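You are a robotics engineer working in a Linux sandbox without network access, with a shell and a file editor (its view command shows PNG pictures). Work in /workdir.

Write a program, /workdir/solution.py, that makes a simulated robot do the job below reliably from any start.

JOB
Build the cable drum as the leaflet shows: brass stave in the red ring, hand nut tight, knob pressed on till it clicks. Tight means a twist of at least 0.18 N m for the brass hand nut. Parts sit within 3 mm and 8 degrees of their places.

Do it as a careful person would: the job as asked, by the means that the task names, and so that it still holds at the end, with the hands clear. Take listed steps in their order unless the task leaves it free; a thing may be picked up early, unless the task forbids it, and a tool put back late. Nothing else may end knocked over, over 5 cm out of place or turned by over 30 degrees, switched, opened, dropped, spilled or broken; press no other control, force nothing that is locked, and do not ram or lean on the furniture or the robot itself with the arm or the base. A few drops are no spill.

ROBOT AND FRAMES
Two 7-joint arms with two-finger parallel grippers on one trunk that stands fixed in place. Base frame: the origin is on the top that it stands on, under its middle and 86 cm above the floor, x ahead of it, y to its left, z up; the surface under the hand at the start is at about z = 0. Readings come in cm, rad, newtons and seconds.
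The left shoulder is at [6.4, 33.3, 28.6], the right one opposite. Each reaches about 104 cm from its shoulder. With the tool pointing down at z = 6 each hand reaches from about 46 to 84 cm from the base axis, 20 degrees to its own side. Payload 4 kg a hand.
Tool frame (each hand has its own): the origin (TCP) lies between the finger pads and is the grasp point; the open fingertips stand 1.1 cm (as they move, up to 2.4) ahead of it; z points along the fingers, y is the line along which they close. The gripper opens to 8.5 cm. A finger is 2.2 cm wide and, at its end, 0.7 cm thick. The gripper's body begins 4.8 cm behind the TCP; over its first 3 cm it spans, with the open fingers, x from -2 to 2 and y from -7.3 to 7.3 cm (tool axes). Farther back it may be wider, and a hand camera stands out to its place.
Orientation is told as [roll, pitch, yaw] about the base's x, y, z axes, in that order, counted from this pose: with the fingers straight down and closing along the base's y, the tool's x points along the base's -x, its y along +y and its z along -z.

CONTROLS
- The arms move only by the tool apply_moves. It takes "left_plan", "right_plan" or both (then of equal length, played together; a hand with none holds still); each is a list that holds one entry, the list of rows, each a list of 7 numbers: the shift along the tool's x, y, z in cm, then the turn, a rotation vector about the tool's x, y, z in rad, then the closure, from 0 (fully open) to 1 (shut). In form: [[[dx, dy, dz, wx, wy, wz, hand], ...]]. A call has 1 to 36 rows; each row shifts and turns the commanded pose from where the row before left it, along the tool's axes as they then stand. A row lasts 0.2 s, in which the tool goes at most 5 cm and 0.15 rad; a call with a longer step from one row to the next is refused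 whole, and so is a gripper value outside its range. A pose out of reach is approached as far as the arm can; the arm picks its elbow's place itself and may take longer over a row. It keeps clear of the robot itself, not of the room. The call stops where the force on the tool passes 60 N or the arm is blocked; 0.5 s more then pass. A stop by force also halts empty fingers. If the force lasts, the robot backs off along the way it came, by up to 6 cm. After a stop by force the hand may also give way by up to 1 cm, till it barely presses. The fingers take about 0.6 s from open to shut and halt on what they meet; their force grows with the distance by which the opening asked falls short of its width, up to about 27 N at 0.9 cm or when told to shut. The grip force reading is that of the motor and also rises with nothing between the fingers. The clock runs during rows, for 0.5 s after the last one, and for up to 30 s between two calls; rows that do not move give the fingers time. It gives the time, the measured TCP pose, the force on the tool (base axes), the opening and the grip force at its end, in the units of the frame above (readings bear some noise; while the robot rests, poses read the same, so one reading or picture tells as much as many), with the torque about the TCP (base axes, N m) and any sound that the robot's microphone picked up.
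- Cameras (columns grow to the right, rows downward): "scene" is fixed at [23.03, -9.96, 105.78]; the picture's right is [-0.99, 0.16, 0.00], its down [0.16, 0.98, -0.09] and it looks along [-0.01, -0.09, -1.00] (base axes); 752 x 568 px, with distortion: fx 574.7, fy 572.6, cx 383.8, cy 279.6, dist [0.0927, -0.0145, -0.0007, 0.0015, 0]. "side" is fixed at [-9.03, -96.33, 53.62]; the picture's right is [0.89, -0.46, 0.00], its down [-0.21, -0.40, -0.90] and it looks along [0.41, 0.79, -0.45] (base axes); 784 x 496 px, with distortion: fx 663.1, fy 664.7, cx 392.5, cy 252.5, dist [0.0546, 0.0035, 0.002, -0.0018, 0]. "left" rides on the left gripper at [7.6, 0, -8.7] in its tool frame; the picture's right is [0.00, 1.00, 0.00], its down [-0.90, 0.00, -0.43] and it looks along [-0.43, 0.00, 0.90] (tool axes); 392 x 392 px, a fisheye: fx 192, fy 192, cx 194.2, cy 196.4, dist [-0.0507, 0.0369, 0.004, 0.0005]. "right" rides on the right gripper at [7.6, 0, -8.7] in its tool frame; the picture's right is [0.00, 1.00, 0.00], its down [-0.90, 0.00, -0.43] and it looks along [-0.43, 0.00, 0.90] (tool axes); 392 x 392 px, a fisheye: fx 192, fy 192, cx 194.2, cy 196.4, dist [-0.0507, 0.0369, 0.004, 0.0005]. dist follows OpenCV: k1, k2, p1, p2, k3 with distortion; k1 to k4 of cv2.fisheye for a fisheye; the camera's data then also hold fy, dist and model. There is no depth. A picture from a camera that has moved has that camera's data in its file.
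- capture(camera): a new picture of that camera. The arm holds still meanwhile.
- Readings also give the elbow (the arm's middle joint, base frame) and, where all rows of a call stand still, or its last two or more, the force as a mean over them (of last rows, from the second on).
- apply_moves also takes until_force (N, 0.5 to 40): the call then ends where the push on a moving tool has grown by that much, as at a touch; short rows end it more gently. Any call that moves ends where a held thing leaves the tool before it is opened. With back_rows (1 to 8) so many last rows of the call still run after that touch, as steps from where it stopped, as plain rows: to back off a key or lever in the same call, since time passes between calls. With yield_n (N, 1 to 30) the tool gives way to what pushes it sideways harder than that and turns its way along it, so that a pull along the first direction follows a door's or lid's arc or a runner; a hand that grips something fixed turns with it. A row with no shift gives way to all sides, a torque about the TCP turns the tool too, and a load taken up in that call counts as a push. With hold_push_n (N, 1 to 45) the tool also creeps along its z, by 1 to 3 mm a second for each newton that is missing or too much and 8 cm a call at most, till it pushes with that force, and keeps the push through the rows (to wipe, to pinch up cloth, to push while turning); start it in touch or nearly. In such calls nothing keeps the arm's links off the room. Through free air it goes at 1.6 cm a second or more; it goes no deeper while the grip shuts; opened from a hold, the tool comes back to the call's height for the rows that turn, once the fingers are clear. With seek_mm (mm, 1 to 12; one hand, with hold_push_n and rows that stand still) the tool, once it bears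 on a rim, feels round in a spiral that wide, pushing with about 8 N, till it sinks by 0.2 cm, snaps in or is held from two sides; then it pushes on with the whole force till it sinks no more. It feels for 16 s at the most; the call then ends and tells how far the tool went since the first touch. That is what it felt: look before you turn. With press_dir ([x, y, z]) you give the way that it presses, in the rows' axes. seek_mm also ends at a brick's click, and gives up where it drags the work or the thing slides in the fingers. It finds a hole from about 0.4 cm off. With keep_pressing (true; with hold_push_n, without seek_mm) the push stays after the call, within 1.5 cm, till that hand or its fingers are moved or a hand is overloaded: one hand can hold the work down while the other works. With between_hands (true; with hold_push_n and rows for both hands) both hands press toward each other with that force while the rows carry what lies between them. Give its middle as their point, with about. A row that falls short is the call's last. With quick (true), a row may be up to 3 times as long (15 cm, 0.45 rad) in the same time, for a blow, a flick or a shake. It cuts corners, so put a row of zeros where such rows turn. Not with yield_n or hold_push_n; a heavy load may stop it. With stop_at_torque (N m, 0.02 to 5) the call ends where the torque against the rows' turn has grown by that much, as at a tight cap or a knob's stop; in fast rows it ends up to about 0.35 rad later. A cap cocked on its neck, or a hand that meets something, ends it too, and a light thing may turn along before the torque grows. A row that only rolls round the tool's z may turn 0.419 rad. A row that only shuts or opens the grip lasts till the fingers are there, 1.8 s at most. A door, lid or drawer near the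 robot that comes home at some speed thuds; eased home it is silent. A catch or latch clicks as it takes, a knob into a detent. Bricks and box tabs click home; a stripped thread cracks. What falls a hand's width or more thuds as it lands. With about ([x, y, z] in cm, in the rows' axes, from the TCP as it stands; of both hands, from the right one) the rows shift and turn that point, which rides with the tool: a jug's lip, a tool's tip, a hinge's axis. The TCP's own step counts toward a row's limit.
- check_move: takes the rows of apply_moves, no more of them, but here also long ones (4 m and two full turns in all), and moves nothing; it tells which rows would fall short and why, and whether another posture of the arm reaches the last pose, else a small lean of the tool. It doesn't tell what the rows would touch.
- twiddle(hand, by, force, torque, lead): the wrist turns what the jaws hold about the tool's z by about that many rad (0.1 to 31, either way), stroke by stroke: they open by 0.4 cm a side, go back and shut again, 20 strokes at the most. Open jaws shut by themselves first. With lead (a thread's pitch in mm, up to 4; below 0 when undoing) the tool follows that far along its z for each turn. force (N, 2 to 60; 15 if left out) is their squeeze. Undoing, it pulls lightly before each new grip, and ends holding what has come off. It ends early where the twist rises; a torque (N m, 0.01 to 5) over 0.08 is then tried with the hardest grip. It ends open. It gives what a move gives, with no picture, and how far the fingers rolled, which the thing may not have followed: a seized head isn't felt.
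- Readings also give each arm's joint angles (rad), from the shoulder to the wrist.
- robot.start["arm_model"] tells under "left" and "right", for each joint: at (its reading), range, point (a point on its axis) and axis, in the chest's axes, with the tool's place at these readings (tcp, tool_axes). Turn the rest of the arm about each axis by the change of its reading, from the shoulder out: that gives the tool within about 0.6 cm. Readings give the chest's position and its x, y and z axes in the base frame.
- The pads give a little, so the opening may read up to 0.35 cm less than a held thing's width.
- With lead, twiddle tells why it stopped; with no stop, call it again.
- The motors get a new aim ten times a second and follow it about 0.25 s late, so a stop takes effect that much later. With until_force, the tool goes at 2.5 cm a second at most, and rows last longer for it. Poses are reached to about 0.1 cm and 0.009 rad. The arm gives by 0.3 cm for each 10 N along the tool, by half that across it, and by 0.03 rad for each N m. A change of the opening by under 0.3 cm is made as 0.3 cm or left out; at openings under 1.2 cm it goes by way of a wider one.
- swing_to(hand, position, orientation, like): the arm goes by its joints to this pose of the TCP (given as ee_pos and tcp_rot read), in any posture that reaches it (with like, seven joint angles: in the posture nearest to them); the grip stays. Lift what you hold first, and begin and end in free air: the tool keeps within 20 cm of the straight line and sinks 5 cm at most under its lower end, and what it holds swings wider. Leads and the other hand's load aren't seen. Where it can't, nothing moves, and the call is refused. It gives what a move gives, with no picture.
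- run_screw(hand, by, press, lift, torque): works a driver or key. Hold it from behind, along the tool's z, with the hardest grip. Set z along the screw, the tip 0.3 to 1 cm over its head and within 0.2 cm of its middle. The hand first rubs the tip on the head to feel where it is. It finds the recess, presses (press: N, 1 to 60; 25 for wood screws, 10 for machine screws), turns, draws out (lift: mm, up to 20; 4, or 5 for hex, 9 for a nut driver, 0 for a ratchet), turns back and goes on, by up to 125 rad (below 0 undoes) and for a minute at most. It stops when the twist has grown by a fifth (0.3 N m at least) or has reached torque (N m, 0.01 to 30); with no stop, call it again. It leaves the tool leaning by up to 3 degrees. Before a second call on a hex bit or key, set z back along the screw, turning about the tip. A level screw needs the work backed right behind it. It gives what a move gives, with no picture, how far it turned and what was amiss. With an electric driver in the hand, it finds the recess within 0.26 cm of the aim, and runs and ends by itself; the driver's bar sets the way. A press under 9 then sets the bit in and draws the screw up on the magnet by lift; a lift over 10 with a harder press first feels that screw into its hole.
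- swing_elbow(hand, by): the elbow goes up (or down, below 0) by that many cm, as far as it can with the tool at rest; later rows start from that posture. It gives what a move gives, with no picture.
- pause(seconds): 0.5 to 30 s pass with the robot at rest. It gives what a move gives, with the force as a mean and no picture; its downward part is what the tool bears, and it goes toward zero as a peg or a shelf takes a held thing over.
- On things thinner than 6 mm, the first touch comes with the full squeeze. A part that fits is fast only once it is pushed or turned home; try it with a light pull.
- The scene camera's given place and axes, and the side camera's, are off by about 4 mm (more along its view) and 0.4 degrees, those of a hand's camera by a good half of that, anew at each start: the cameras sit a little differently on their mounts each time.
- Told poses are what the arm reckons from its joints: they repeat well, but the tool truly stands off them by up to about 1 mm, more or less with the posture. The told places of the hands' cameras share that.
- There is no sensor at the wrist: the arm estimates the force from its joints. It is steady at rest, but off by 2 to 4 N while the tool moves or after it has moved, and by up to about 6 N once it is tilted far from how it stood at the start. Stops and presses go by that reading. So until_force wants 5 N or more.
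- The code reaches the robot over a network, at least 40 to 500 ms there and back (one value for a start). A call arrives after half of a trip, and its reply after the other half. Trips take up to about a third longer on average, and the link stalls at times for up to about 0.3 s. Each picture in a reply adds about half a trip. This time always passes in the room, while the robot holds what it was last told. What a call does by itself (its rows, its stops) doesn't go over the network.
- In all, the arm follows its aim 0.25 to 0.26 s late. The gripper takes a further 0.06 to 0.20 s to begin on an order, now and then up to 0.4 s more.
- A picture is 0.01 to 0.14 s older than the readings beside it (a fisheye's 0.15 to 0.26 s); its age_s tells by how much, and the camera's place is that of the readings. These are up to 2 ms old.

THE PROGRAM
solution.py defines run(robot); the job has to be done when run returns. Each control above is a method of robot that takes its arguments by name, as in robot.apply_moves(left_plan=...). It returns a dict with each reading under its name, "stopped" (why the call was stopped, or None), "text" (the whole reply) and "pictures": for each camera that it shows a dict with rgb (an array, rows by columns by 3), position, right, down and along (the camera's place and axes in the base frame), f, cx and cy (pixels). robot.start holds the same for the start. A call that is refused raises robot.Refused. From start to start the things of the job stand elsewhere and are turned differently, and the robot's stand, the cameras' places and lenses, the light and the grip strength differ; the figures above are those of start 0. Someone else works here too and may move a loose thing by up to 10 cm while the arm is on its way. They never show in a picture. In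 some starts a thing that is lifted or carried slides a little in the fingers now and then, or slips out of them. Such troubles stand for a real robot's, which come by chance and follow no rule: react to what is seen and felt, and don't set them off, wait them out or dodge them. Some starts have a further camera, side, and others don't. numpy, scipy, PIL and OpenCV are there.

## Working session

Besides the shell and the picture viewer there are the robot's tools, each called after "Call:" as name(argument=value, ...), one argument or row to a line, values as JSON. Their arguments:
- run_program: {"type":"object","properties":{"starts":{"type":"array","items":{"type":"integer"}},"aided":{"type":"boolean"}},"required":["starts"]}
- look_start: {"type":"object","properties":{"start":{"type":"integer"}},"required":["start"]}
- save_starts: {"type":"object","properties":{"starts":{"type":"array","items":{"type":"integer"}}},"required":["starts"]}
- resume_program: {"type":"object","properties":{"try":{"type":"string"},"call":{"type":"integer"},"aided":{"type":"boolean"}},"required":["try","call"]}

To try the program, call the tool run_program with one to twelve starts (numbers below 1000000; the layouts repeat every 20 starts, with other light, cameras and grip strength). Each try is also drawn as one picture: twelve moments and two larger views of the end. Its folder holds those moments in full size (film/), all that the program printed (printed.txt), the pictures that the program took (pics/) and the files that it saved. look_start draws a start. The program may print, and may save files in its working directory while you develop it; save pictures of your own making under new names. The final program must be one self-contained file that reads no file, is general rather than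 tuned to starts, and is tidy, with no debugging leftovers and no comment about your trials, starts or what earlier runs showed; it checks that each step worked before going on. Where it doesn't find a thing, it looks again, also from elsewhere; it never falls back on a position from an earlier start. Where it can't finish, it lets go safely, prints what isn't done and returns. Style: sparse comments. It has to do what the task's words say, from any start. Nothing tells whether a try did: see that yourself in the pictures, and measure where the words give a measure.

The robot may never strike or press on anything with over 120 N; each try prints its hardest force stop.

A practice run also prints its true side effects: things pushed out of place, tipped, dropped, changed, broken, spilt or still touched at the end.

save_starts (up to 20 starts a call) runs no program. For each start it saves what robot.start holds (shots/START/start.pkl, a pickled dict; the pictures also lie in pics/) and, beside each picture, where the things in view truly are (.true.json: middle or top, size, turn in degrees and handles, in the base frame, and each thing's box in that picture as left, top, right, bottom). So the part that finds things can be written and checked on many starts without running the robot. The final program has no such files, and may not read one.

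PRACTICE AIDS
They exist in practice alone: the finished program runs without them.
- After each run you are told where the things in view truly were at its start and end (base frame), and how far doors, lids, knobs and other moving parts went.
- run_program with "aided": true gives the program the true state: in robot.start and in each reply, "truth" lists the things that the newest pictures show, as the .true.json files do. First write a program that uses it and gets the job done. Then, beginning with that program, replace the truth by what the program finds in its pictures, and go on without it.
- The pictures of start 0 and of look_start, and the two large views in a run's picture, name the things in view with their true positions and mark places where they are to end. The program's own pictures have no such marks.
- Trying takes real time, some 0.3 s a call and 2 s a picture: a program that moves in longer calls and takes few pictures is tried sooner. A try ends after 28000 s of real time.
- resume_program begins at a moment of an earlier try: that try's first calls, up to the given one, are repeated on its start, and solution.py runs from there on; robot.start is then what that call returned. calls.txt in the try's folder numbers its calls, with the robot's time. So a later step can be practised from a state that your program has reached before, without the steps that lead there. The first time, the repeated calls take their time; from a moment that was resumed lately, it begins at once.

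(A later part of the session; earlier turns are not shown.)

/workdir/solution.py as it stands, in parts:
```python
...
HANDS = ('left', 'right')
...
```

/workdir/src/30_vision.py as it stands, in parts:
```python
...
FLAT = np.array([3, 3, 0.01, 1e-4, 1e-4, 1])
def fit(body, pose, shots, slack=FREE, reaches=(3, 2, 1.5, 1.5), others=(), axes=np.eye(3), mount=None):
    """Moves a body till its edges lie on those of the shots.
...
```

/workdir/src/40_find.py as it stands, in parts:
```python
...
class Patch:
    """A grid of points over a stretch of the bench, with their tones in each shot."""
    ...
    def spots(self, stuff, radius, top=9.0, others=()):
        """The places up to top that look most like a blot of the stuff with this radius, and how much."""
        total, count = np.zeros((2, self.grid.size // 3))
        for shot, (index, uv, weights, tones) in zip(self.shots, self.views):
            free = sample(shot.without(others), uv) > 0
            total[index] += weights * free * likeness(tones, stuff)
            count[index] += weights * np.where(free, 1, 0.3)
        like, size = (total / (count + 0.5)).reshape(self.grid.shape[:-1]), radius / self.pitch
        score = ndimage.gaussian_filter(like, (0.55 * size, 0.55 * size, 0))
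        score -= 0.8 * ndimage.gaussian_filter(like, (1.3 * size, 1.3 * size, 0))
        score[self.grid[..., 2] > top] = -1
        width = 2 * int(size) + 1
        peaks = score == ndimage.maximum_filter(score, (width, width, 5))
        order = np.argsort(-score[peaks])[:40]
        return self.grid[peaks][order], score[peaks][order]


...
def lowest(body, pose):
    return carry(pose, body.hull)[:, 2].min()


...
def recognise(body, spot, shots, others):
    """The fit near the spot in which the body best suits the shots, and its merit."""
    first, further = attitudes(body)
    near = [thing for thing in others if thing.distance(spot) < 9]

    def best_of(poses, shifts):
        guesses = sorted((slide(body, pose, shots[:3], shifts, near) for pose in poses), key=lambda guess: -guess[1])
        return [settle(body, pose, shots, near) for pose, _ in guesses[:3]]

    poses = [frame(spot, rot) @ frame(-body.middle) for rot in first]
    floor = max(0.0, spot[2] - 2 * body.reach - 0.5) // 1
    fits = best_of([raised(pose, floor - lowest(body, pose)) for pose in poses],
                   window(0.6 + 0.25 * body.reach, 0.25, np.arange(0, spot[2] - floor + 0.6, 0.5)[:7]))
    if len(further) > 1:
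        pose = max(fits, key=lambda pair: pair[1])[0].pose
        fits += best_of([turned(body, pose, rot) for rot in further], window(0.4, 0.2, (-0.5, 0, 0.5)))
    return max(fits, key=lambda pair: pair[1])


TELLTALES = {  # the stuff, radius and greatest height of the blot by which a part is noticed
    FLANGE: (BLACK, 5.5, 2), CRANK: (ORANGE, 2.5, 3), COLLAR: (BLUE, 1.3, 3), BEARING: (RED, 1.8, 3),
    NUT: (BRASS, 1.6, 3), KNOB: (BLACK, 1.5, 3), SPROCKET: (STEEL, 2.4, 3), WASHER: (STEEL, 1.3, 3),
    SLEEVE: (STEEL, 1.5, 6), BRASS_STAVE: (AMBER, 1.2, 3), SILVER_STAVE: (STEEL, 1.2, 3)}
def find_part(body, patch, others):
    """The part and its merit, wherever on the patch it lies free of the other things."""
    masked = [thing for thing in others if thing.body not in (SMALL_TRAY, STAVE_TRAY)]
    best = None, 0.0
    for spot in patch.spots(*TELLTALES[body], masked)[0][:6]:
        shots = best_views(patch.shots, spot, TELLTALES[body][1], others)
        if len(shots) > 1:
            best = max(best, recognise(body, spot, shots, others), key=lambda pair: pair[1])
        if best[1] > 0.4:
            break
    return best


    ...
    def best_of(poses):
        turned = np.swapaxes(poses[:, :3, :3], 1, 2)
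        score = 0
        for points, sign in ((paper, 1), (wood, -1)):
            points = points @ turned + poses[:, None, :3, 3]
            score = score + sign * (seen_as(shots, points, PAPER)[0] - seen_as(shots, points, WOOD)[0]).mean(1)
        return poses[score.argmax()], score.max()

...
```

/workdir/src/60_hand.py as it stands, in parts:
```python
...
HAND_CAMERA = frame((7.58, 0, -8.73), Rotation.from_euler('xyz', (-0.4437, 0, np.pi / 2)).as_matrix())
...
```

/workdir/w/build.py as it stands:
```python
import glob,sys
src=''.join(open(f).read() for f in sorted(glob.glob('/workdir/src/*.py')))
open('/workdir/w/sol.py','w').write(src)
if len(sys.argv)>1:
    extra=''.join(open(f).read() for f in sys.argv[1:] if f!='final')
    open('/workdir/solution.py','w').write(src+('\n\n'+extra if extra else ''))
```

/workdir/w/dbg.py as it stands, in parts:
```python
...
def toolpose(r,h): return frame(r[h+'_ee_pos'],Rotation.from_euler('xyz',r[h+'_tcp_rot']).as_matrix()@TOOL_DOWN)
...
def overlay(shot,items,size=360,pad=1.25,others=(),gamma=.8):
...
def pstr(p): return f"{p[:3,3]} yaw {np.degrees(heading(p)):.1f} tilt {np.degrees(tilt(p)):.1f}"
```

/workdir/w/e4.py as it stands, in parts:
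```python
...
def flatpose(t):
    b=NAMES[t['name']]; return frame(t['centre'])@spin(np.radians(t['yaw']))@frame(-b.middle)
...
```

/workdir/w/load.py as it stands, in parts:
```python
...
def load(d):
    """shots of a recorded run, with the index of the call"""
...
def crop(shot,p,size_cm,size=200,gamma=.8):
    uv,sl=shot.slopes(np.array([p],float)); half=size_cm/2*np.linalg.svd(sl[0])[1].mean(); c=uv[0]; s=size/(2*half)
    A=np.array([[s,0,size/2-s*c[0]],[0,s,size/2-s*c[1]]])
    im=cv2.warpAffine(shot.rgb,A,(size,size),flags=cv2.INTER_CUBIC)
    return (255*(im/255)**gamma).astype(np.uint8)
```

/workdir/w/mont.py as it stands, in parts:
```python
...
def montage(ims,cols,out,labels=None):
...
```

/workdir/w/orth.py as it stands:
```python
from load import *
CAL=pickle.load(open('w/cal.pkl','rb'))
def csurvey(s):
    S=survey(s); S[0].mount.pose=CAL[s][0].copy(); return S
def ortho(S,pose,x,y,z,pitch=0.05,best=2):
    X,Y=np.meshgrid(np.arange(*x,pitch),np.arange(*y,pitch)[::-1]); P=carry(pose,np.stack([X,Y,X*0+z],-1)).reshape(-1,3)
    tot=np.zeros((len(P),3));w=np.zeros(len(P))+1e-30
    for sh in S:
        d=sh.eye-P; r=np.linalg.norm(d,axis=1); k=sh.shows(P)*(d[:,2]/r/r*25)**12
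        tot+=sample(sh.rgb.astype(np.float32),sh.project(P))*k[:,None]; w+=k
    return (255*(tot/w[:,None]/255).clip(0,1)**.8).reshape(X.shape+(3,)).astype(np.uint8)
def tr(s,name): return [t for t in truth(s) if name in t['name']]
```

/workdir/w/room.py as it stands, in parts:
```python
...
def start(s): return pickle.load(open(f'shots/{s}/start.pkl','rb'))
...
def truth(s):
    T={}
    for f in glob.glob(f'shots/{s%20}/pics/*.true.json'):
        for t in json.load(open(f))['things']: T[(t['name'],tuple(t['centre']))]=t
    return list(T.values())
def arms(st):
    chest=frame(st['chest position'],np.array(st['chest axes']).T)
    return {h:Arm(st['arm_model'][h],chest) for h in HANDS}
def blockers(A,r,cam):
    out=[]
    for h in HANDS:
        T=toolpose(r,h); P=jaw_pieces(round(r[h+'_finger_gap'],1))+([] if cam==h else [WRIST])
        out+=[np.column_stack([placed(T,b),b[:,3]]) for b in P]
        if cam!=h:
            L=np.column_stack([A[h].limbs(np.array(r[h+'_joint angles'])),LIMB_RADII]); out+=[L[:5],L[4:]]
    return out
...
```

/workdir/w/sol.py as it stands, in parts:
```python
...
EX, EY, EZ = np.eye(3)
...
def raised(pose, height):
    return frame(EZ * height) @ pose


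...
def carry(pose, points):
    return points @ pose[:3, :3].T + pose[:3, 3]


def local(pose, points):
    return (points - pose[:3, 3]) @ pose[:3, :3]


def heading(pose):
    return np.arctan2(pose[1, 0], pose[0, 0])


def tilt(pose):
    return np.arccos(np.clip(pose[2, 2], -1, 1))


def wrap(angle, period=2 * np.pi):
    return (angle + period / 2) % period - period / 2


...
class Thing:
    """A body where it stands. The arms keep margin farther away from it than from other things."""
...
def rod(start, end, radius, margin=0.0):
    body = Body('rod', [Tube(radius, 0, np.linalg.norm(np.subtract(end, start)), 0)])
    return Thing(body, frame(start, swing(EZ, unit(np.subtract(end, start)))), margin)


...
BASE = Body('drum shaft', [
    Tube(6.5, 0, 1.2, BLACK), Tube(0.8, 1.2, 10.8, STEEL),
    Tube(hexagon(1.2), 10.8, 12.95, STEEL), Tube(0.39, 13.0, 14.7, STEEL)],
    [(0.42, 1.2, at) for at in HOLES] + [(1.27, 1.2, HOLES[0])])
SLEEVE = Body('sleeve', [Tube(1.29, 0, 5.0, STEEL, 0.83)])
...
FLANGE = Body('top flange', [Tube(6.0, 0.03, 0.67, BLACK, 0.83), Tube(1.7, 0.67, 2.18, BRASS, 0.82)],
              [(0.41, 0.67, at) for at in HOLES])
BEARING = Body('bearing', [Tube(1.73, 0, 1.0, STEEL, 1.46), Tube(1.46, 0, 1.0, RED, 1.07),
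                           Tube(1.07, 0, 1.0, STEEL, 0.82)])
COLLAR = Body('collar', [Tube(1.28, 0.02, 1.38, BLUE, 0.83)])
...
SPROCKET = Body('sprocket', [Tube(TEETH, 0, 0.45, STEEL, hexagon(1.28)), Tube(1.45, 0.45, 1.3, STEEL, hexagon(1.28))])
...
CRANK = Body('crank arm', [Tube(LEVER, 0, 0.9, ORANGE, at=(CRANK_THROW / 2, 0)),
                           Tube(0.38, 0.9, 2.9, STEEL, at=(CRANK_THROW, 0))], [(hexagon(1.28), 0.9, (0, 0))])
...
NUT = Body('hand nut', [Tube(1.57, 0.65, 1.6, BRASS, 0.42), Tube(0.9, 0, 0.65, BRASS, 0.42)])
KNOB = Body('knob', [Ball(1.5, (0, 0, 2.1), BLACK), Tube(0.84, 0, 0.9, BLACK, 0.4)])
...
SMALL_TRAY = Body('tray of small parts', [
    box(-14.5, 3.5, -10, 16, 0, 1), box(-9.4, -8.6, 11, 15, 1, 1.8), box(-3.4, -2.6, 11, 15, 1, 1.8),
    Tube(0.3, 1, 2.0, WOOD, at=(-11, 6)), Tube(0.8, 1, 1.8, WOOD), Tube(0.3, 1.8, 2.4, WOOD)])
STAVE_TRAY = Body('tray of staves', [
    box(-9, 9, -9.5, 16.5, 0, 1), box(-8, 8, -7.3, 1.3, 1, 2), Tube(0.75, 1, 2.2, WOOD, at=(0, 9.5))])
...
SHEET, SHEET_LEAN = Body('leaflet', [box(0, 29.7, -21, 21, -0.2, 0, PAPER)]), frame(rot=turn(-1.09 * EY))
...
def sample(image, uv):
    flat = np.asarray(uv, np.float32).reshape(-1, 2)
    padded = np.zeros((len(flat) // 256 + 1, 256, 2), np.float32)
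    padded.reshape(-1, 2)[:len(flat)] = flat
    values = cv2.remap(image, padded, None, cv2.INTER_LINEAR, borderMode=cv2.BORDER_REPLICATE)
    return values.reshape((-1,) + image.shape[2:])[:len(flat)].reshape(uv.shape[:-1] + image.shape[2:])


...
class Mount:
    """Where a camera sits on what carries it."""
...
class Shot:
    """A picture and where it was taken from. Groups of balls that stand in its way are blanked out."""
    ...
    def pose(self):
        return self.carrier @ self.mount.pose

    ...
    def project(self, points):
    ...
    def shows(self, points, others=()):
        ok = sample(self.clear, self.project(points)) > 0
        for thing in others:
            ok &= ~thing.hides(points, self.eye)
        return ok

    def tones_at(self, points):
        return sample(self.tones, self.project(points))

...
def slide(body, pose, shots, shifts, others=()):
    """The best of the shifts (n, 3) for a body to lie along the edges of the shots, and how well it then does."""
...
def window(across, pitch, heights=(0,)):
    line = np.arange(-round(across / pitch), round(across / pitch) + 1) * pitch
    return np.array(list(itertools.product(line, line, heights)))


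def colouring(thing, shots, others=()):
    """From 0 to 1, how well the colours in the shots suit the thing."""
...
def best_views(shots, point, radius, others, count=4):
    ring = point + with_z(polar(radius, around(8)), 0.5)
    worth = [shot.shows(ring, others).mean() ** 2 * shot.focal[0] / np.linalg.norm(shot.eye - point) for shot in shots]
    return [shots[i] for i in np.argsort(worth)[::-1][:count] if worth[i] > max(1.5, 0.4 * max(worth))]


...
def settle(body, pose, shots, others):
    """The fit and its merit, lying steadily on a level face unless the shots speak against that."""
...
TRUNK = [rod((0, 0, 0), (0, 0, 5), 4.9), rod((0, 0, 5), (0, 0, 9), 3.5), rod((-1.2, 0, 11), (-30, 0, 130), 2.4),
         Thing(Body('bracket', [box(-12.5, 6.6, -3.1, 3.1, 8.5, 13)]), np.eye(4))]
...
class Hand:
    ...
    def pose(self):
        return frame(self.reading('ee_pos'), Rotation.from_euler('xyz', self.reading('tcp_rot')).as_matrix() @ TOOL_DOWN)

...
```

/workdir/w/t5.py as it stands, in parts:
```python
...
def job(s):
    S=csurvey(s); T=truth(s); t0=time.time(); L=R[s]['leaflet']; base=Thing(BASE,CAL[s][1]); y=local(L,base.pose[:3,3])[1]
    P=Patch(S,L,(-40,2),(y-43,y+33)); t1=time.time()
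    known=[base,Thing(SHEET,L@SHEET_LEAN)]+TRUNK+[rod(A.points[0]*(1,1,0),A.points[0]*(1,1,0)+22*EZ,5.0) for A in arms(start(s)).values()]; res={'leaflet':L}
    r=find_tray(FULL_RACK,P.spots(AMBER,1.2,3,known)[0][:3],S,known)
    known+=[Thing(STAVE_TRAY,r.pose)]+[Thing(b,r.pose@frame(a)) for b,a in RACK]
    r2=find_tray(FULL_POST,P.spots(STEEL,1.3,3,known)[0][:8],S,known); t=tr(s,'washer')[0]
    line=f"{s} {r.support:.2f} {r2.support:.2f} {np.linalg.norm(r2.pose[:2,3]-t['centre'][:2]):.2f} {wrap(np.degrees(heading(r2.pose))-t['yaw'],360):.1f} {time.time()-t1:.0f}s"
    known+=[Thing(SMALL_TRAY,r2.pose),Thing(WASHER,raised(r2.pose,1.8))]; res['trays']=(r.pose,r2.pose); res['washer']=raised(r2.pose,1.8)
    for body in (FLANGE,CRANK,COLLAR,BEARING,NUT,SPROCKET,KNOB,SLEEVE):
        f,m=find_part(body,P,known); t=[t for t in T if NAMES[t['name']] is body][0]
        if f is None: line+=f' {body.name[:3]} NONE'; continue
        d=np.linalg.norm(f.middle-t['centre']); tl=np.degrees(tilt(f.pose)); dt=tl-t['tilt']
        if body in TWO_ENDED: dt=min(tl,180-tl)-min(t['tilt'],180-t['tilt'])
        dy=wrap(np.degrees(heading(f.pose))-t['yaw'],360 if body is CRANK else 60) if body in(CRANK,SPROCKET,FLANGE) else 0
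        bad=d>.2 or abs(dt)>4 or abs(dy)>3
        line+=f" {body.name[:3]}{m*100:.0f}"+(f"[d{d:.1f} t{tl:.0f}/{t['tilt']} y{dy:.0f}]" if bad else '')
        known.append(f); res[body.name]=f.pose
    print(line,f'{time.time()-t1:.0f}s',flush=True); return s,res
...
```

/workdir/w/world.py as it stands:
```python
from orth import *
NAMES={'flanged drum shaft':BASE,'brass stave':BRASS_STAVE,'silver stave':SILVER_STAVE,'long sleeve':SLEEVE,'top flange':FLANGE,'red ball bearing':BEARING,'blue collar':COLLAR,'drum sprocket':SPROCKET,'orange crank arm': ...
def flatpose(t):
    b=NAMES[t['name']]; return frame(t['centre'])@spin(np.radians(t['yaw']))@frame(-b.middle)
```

```bash
cd /workdir && cat > w/t7.py <<'E'
from world import *
R=pickle.load(open('w/found.pkl','rb')); BODY={b.name:b for b in NAMES.values()}
def show(cases,n=4,size=170):
  ims=[];lab=[]
  for s,b in cases:
    S=csurvey(s); t=[t for t in truth(s) if NAMES[t['name']] is b][0]; p=np.array(t['centre'])
    V=sorted([v for v in S if v.shows(p[None])[0]],key=lambda v:np.linalg.norm(v.eye-p))[:n]; print(s,b.name,t['centre'],t['tilt'],t['yaw'],t['foot_top_z'],len(V),len(best_views(S,p,TELLTALES[b][1],[])))
    f=R[s].get(b.name); ok=f is not None and np.linalg.norm(carry(f,b.middle)-p)<4
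    ims+=[overlay(v,[(b,f)],size,1.5) if ok and i%2 else crop(v,p,3*b.reach+2,size) for i,v in enumerate(V)]+[np.zeros((size,size,3),np.uint8)]*(n-len(V)); lab+=[s]*n
  montage(ims,2*n,'w/m.png',lab)
if __name__=='__main__': show(eval(sys.argv[1]))
E
python3 w/t7.py "[(3,FLANGE),(3,COLLAR),(7,KNOB),(12,BEARING),(6,CRANK),(8,CRANK),(14,CRANK),(2,KNOB),(2,SPROCKET),(14,SPROCKET)]"
```

```text
3 top flange [62.7, 31.9, 2.1] 0 44.0 [1.0, 3.2] 1 2
3 collar [9.1, 0.2, 0.7] 0 172.0 [0.0, 1.4] 4 4
7 knob [26.5, -25.7, 1.5] 104 10.0 [-0.7, 3.7] 4 4
12 bearing [10.3, 9.7, 1.4] 35 0.0 [-0.4, 3.2] 4 4
6 crank arm [32.1, 1.6, 3.3] 0 45.0 [1.8, 4.7] 4 4
8 crank arm [33.0, 1.8, 3.3] 0 -135.0 [1.8, 4.7] 4 4
14 crank arm [34.5, 1.3, 3.3] 0 -133.0 [1.8, 4.7] 4 4
2 knob [37.3, 7.6, 2.8] 0 -25.0 [1.0, 4.6] 4 4
2 sprocket [30.1, 14.3, 1.7] 0 138.0 [1.0, 2.3] 4 4
14 sprocket [26.3, 11.5, 1.7] 0 -133.0 [1.0, 2.3] 4 4
```

View /workdir/w/m.png

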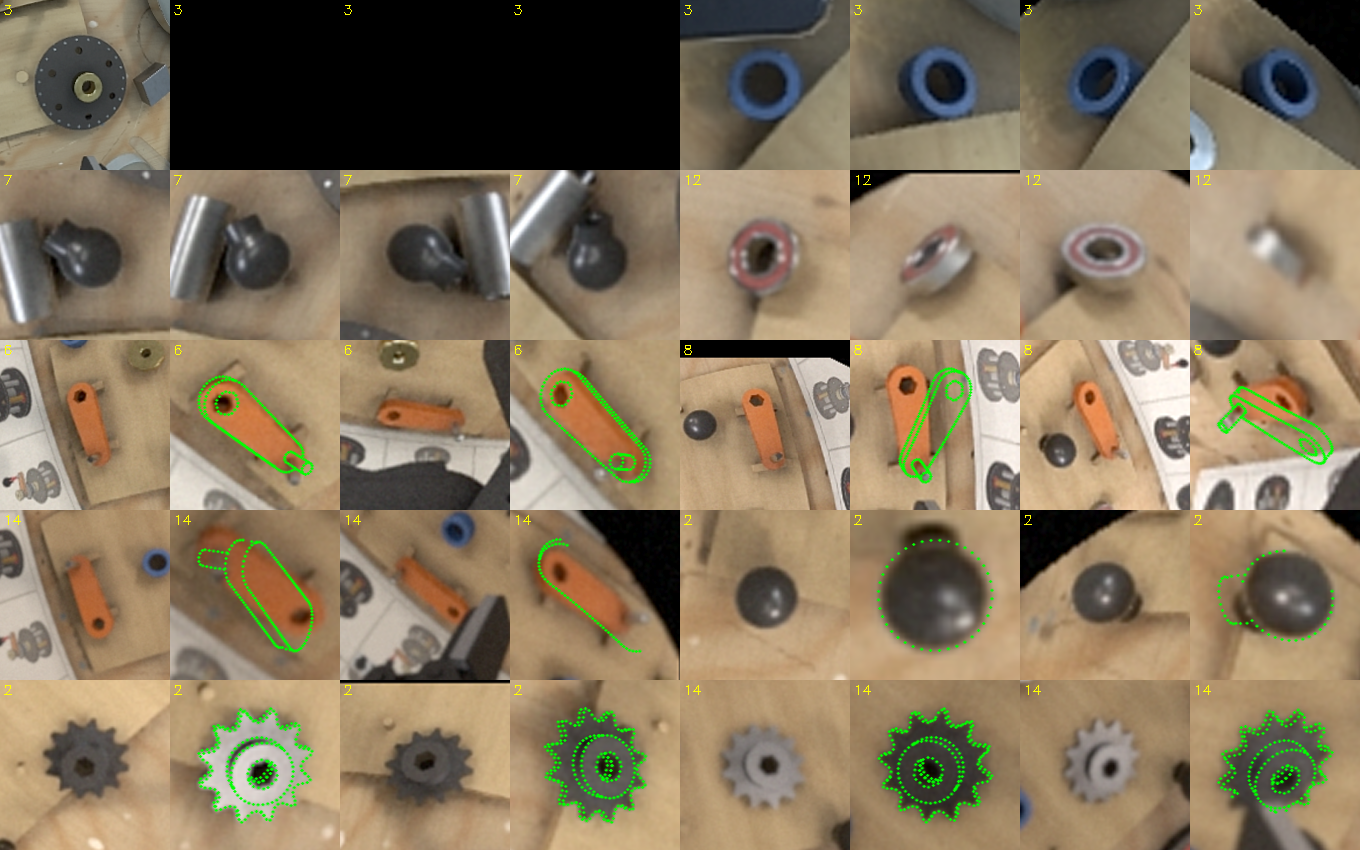

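```bash
cd /workdir && python3 - <<'E'
p='src/40_find.py'; s=open(p).read()
s=s.replace('''    floor = max(0.0, spot[2] - 2 * body.reach - 0.5) // 1
    fits = best_of([raised(pose, floor - lowest(body, pose)) for pose in poses],
                   window(0.6 + 0.25 * body.reach, 0.25, np.arange(0, spot[2] - floor + 0.6, 0.5)[:7]))
''','''    heights = (0, 0.5, 1, 1.8) + ((6.9,) if spot[2] > 7 else ())
    fits = best_of([raised(pose, -lowest(body, pose)) for pose in poses], window(0.6 + 0.25 * body.reach, 0.25, heights))
''')
open(p,'w').write(s)
E
python3 w/build.py; cat > w/t8.py <<'E'
from world import *
R=pickle.load(open('w/found.pkl','rb')); BODY={b.name:b for b in NAMES.values()}
for s,body in eval(sys.argv[1]):
    S=csurvey(s); L=R[s]['leaflet']; base=Thing(BASE,CAL[s][1]); y=local(L,base.pose[:3,3])[1]; t=[t for t in truth(s) if NAMES[t['name']] is body][0]; c=np.array(t['centre'])
    P=Patch(S,L,(-40,2),(y-43,y+33)); fixed=[base,Thing(SHEET,L@SHEET_LEAN)]+TRUNK+[rod(A.points[0]*(1,1,0),A.points[0]*(1,1,0)+22*EZ,5.0) for A in arms(start(s)).values()]
    for oth in (fixed,[]):
        sp,sc=P.spots(*TELLTALES[body],oth); d=np.linalg.norm((sp-c)[:,:2],axis=1); k=d.argmin(); print(s,body.name,'rank',k,d[k].round(1),sp[k],sc[k].round(2),sc[:3].round(2))
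    oth=fixed+[Thing(STAVE_TRAY,R[s]['trays'][0]),Thing(SMALL_TRAY,R[s]['trays'][1])]
    V=best_views(S,sp[k],TELLTALES[body][1],oth); print(len(V),[round(v.shows(c[None],oth)[0]*np.linalg.norm(v.eye-c)) for v in S],[v.tones_at(c[None])[0].round(2) for v in V[:2]])
    if V: f,m=recognise(body,sp[k],V,oth); print((f.middle-c).round(2),np.degrees(tilt(f.pose)).round(),m,f.support,colouring(f,V,oth))
E
python3 w/t8.py "[(3,COLLAR),(7,KNOB),(12,BEARING),(8,CRANK)]"
```

```text
3 collar rank 0 0.4 [9.468 0.444 1.   ] 0.18 [0.18 0.13 0.04]
3 collar rank 0 0.4 [9.468 0.444 1.   ] 0.18 [0.18 0.17 0.13]
4 [0, 0, 43, 43, 0, 28, 22, 25, 30] [array([-1.62,  0.12,  0.15], dtype=float32), array([-1.87,  0.14,  0.1 ], dtype=float32)]
[-0.08  0.04 -0.02] 0.0 0.5632067938679559 0.7899535534444324 0.5600133311778981
7 knob rank 6 2.2 [ 24.293 -25.569   2.   ] 0.23 [0.35 0.35 0.34]
7 knob rank 10 2.2 [ 24.293 -25.569   2.   ] 0.22 [0.35 0.35 0.34]
4 [0, 0, 25, 27, 26, 20, 28, 0, 23] [array([-0.58,  0.01, -0.  ], dtype=float32), array([-0.77,  0.01, -0.02], dtype=float32)]
[-1.74  0.19  0.04] 104.0 0.16876930553190278 0.4068481489195259 0.39026730351313926
12 bearing rank 0 0.2 [10.363  9.519  2.   ] 0.08 [0.08 0.02 0.02]
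12 bearing rank 1 0.2 [10.363  9.519  2.   ] 0.08 [0.2  0.08 0.04]
4 [0, 0, 41, 41, 0, 26, 21, 26, 0] [array([-2.36,  0.31,  0.35], dtype=float32), array([-0.96,  0.13,  0.11], dtype=float32)]
[ 0.09  0.01 -0.06] 35.0 0.3815609824485274 0.6227218297051484 0.5950338784084777
8 crank arm rank 0 0.3 [33.049  1.498  2.   ] 0.3 [0.3 0.  0. ]
8 crank arm rank 0 0.3 [33.049  1.498  2.   ] 0.3 [0.3 0.  0. ]
4 [46, 0, 0, 0, 40, 0, 0, 21, 22] [array([-0.36,  0.61,  0.61], dtype=float32), array([-0.32,  0.59,  0.59], dtype=float32)]
[-0.81  1.5  -0.05] 0.0 0.17254264208122483 0.3577229855273181 0.3339327172170824
```

```bash
cd /workdir && cat >> w/t8.py <<'E'
    tp=flatpose(t); print([round(slide(body,tp,[v],window(.5,.1),oth)[1],2) for v in V],[round(slide(body,f.pose,[v],window(.1,.1),oth)[1],2) for v in V],settle(body,tp,V,oth)[1],[round(np.linalg.norm(v.eye-c)) for v in V])
    g=fit(body,tp,V,FLAT); montage([overlay(v,[(body,g.pose)],300,1.3,oth) for v in V],4,'w/m.png'); print(pstr(g.pose),pstr(tp))
E
python3 w/t8.py "[(8,CRANK)]"
```

```text
8 crank arm rank 0 0.3 [33.049  1.498  2.   ] 0.3 [0.3 0.  0. ]
8 crank arm rank 0 0.3 [33.049  1.498  2.   ] 0.3 [0.3 0.  0. ]
4 [46, 0, 0, 0, 40, 0, 0, 21, 22] [array([-0.36,  0.61,  0.61], dtype=float32), array([-0.32,  0.59,  0.59], dtype=float32)]
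[-0.81  1.5  -0.05] 0.0 0.17254264208122483 0.3577229855273181 0.3339327172170824
[np.float64(0.68), np.float64(0.67), np.float64(0.61), np.float64(0.55)] [np.float64(0.18), np.float64(0.23), np.float64(0.35), np.float64(0.15)] 0.5409839493530275 [21, 22, 40, 46]
[35.033  3.73   1.849] yaw -135.2 tilt 0.0 [35.007  3.802  1.85 ] yaw -135.0 tilt 0.0
```

View /workdir/w/m.png

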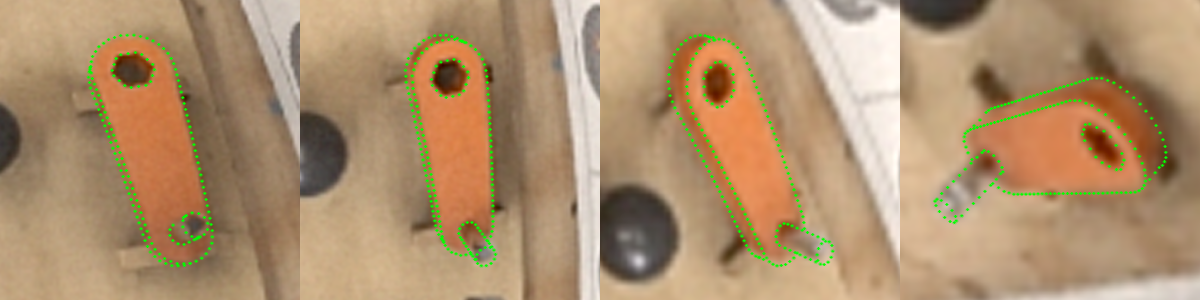

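```bash
cd /workdir && python3 - <<'E'
p='src/40_find.py'; s=open(p).read()
s=s.replace('''    heights = (0, 0.5, 1, 1.8) + ((6.9,) if spot[2] > 7 else ())
    fits = best_of([raised(pose, -lowest(body, pose)) for pose in poses], window(0.6 + 0.25 * body.reach, 0.25, heights))
''','''    level, heights = (6.9, (0,)) if spot[2] > 7 else (1.8, (-1.8, -1.3, -0.8, 0))
    fits = best_of([raised(pose, level - lowest(body, pose)) for pose in poses],
                   window(0.8 + 0.25 * body.reach, 0.25, heights))
''')
s=s.replace("width = 2 * int(size) + 1","width = 2 * int(0.7 * size) + 1")
s=s.replace("        if len(shots) > 1:\n","        if shots:\n")
s=s.replace("if best[1] > 0.4:","if best[1] > SURE:")
s=s.replace("TELLTALES = {","SURE, PLAUSIBLE = 0.4, 0.27\nTELLTALES = {")
open(p,'w').write(s)
p='w/t5.py'; s=open(p).read()
s=s.replace("for body in (FLANGE,CRANK,COLLAR,BEARING,NUT,SPROCKET,KNOB,SLEEVE):","todo=[FLANGE,CRANK,COLLAR,BEARING,NUT,SPROCKET,KNOB,SLEEVE]\n    for body in todo:")
s=s.replace("        if f is None: line","        if m<PLAUSIBLE and todo.count(body)<2: todo.append(body); line+=f' ({body.name[:3]}{m*100:.0f})'; continue\n        if f is None: line")
s=s.replace('''line=f"{s} {r.support:.2f} {r2.support:.2f} {np.linalg.norm(r2.pose[:2,3]-t['centre'][:2]):.2f} {wrap(np.degrees(heading(r2.pose))-t['yaw'],360):.1f} {time.time()-t1:.0f}s"''','line=f"{s}"')
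open(p,'w').write(s)
E
python3 w/build.py; export OMP_NUM_THREADS=1 OPENBLAS_NUM_THREADS=1; timeout 570 python3 w/t5.py
```

```text
0 top67 cra53 col55 bea41 han42 spr40 kno46 sle62 15s
1 top52 cra52 col39 bea36 han38 spr34 kno37 sle35[d21.2 t90/90 y0] 29s
2 top58 cra55 col57 bea51 han40 spr34[d0.1 t0/0 y-30] kno39 sle50 19s
3 top64 cra47 col56 bea40[d18.0 t90/28 y0] han46 spr35 kno46 sle51 18s
5 top66 cra48 col58 bea46 han43 spr42 kno44 sle61 13s
4 top65 cra40 col59 bea38 han39 spr38 kno46 sle59 30s
6 top60 cra50 col57 bea46 han34 spr40 kno46 sle56 14s
7 top63 cra47 col44 bea47 han40 spr41 kno36 sle40 14s
8 top62 cra54 col53 bea43 han42 spr44 kno45 sle57 12s
9 top52 cra54 col44 bea53 han44 spr42 kno43 sle59 11s
10 top60 cra56 col60 bea53 han46 spr41 kno37 sle43 15s
11 top65 cra53[d0.2 t0/0 y-1] col49 bea48 han29 spr38 kno47 sle53 18s
12 top64 cra48[d0.2 t31/29 y-1] col47 bea39[d35.2 t48/35 y0] han31 spr40 kno42 sle40[d33.4 t57/90 y0] 19s
13 top55 cra54 col64 bea53 han50 spr43 kno35 sle49 16s
14 top56 cra47 col53 bea36 han28[d0.1 t35/39 y0] spr32[d0.1 t0/0 y-30] kno35 sle48 21s
15 top59 cra52 col37 bea29 han33 spr34 kno42 sle59 22s
16 top47 cra50[d0.2 t9/8 y1] col54 bea36 han41[d0.2 t0/0 y0] spr35 kno42 sle49 17s
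17 top50 cra53 col55 bea37 han42 spr38 kno40 sle44 19s
18 top63 cra56 col60 bea52 han50 spr41 kno41 sle42 13s
19 top68 cra49 col47 bea41 han45 spr36 kno37 sle50 19s
```

```bash
cd /workdir && python3 - <<'E'
import sys; sys.path.insert(0,'/workdir/w')
from world import *
R=pickle.load(open('w/found.pkl','rb')); L=R[0]['leaflet']
log,mv=pickle.load(open('runs/004_start0/log.pkl','rb')); A=arms(start(0))
S=[Shot(l['pic'],Mount(CAL[0][0] if l['cam']=='right' else HAND_CAMERA),toolpose(l['r'],l['cam']),blockers(A,l['r'],l['cam'])) for l in log if l['cam'] in HANDS]
P=L@SHEET_LEAN; c=carry(P,np.array([15,0,0.]))
print([(i,l['tag'],round(np.linalg.norm(l['pic']['position']-c))) for i,l in enumerate(log) if np.linalg.norm(l['pic']['position']-c)<32])
Y,X=np.meshgrid(np.arange(22,-22,-.035),np.arange(31,-1,-.035)); G=carry(P,np.stack([X,Y,X*0],-1)).reshape(-1,3)
best=np.zeros(len(G));out=np.zeros((len(G),3),np.uint8)
for s in S:
    d=s.eye-G; r=np.linalg.norm(d,axis=1); k=s.shows(G)*np.maximum(d@P[:3,2],0)/r/r; m=k>best
    out[m]=sample(s.rgb,s.project(G[m])); best[m]=k[m]
cv2.imwrite('w/m.png',out.reshape(X.shape+(3,))[...,::-1])
E
```

```text
[(21, 'crank', 25), (23, 'spr', 29), (24, 'nut', 21), (25, 'leaf', 22), (26, 'leaf', 22), (27, 'leaf', 21)]
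```

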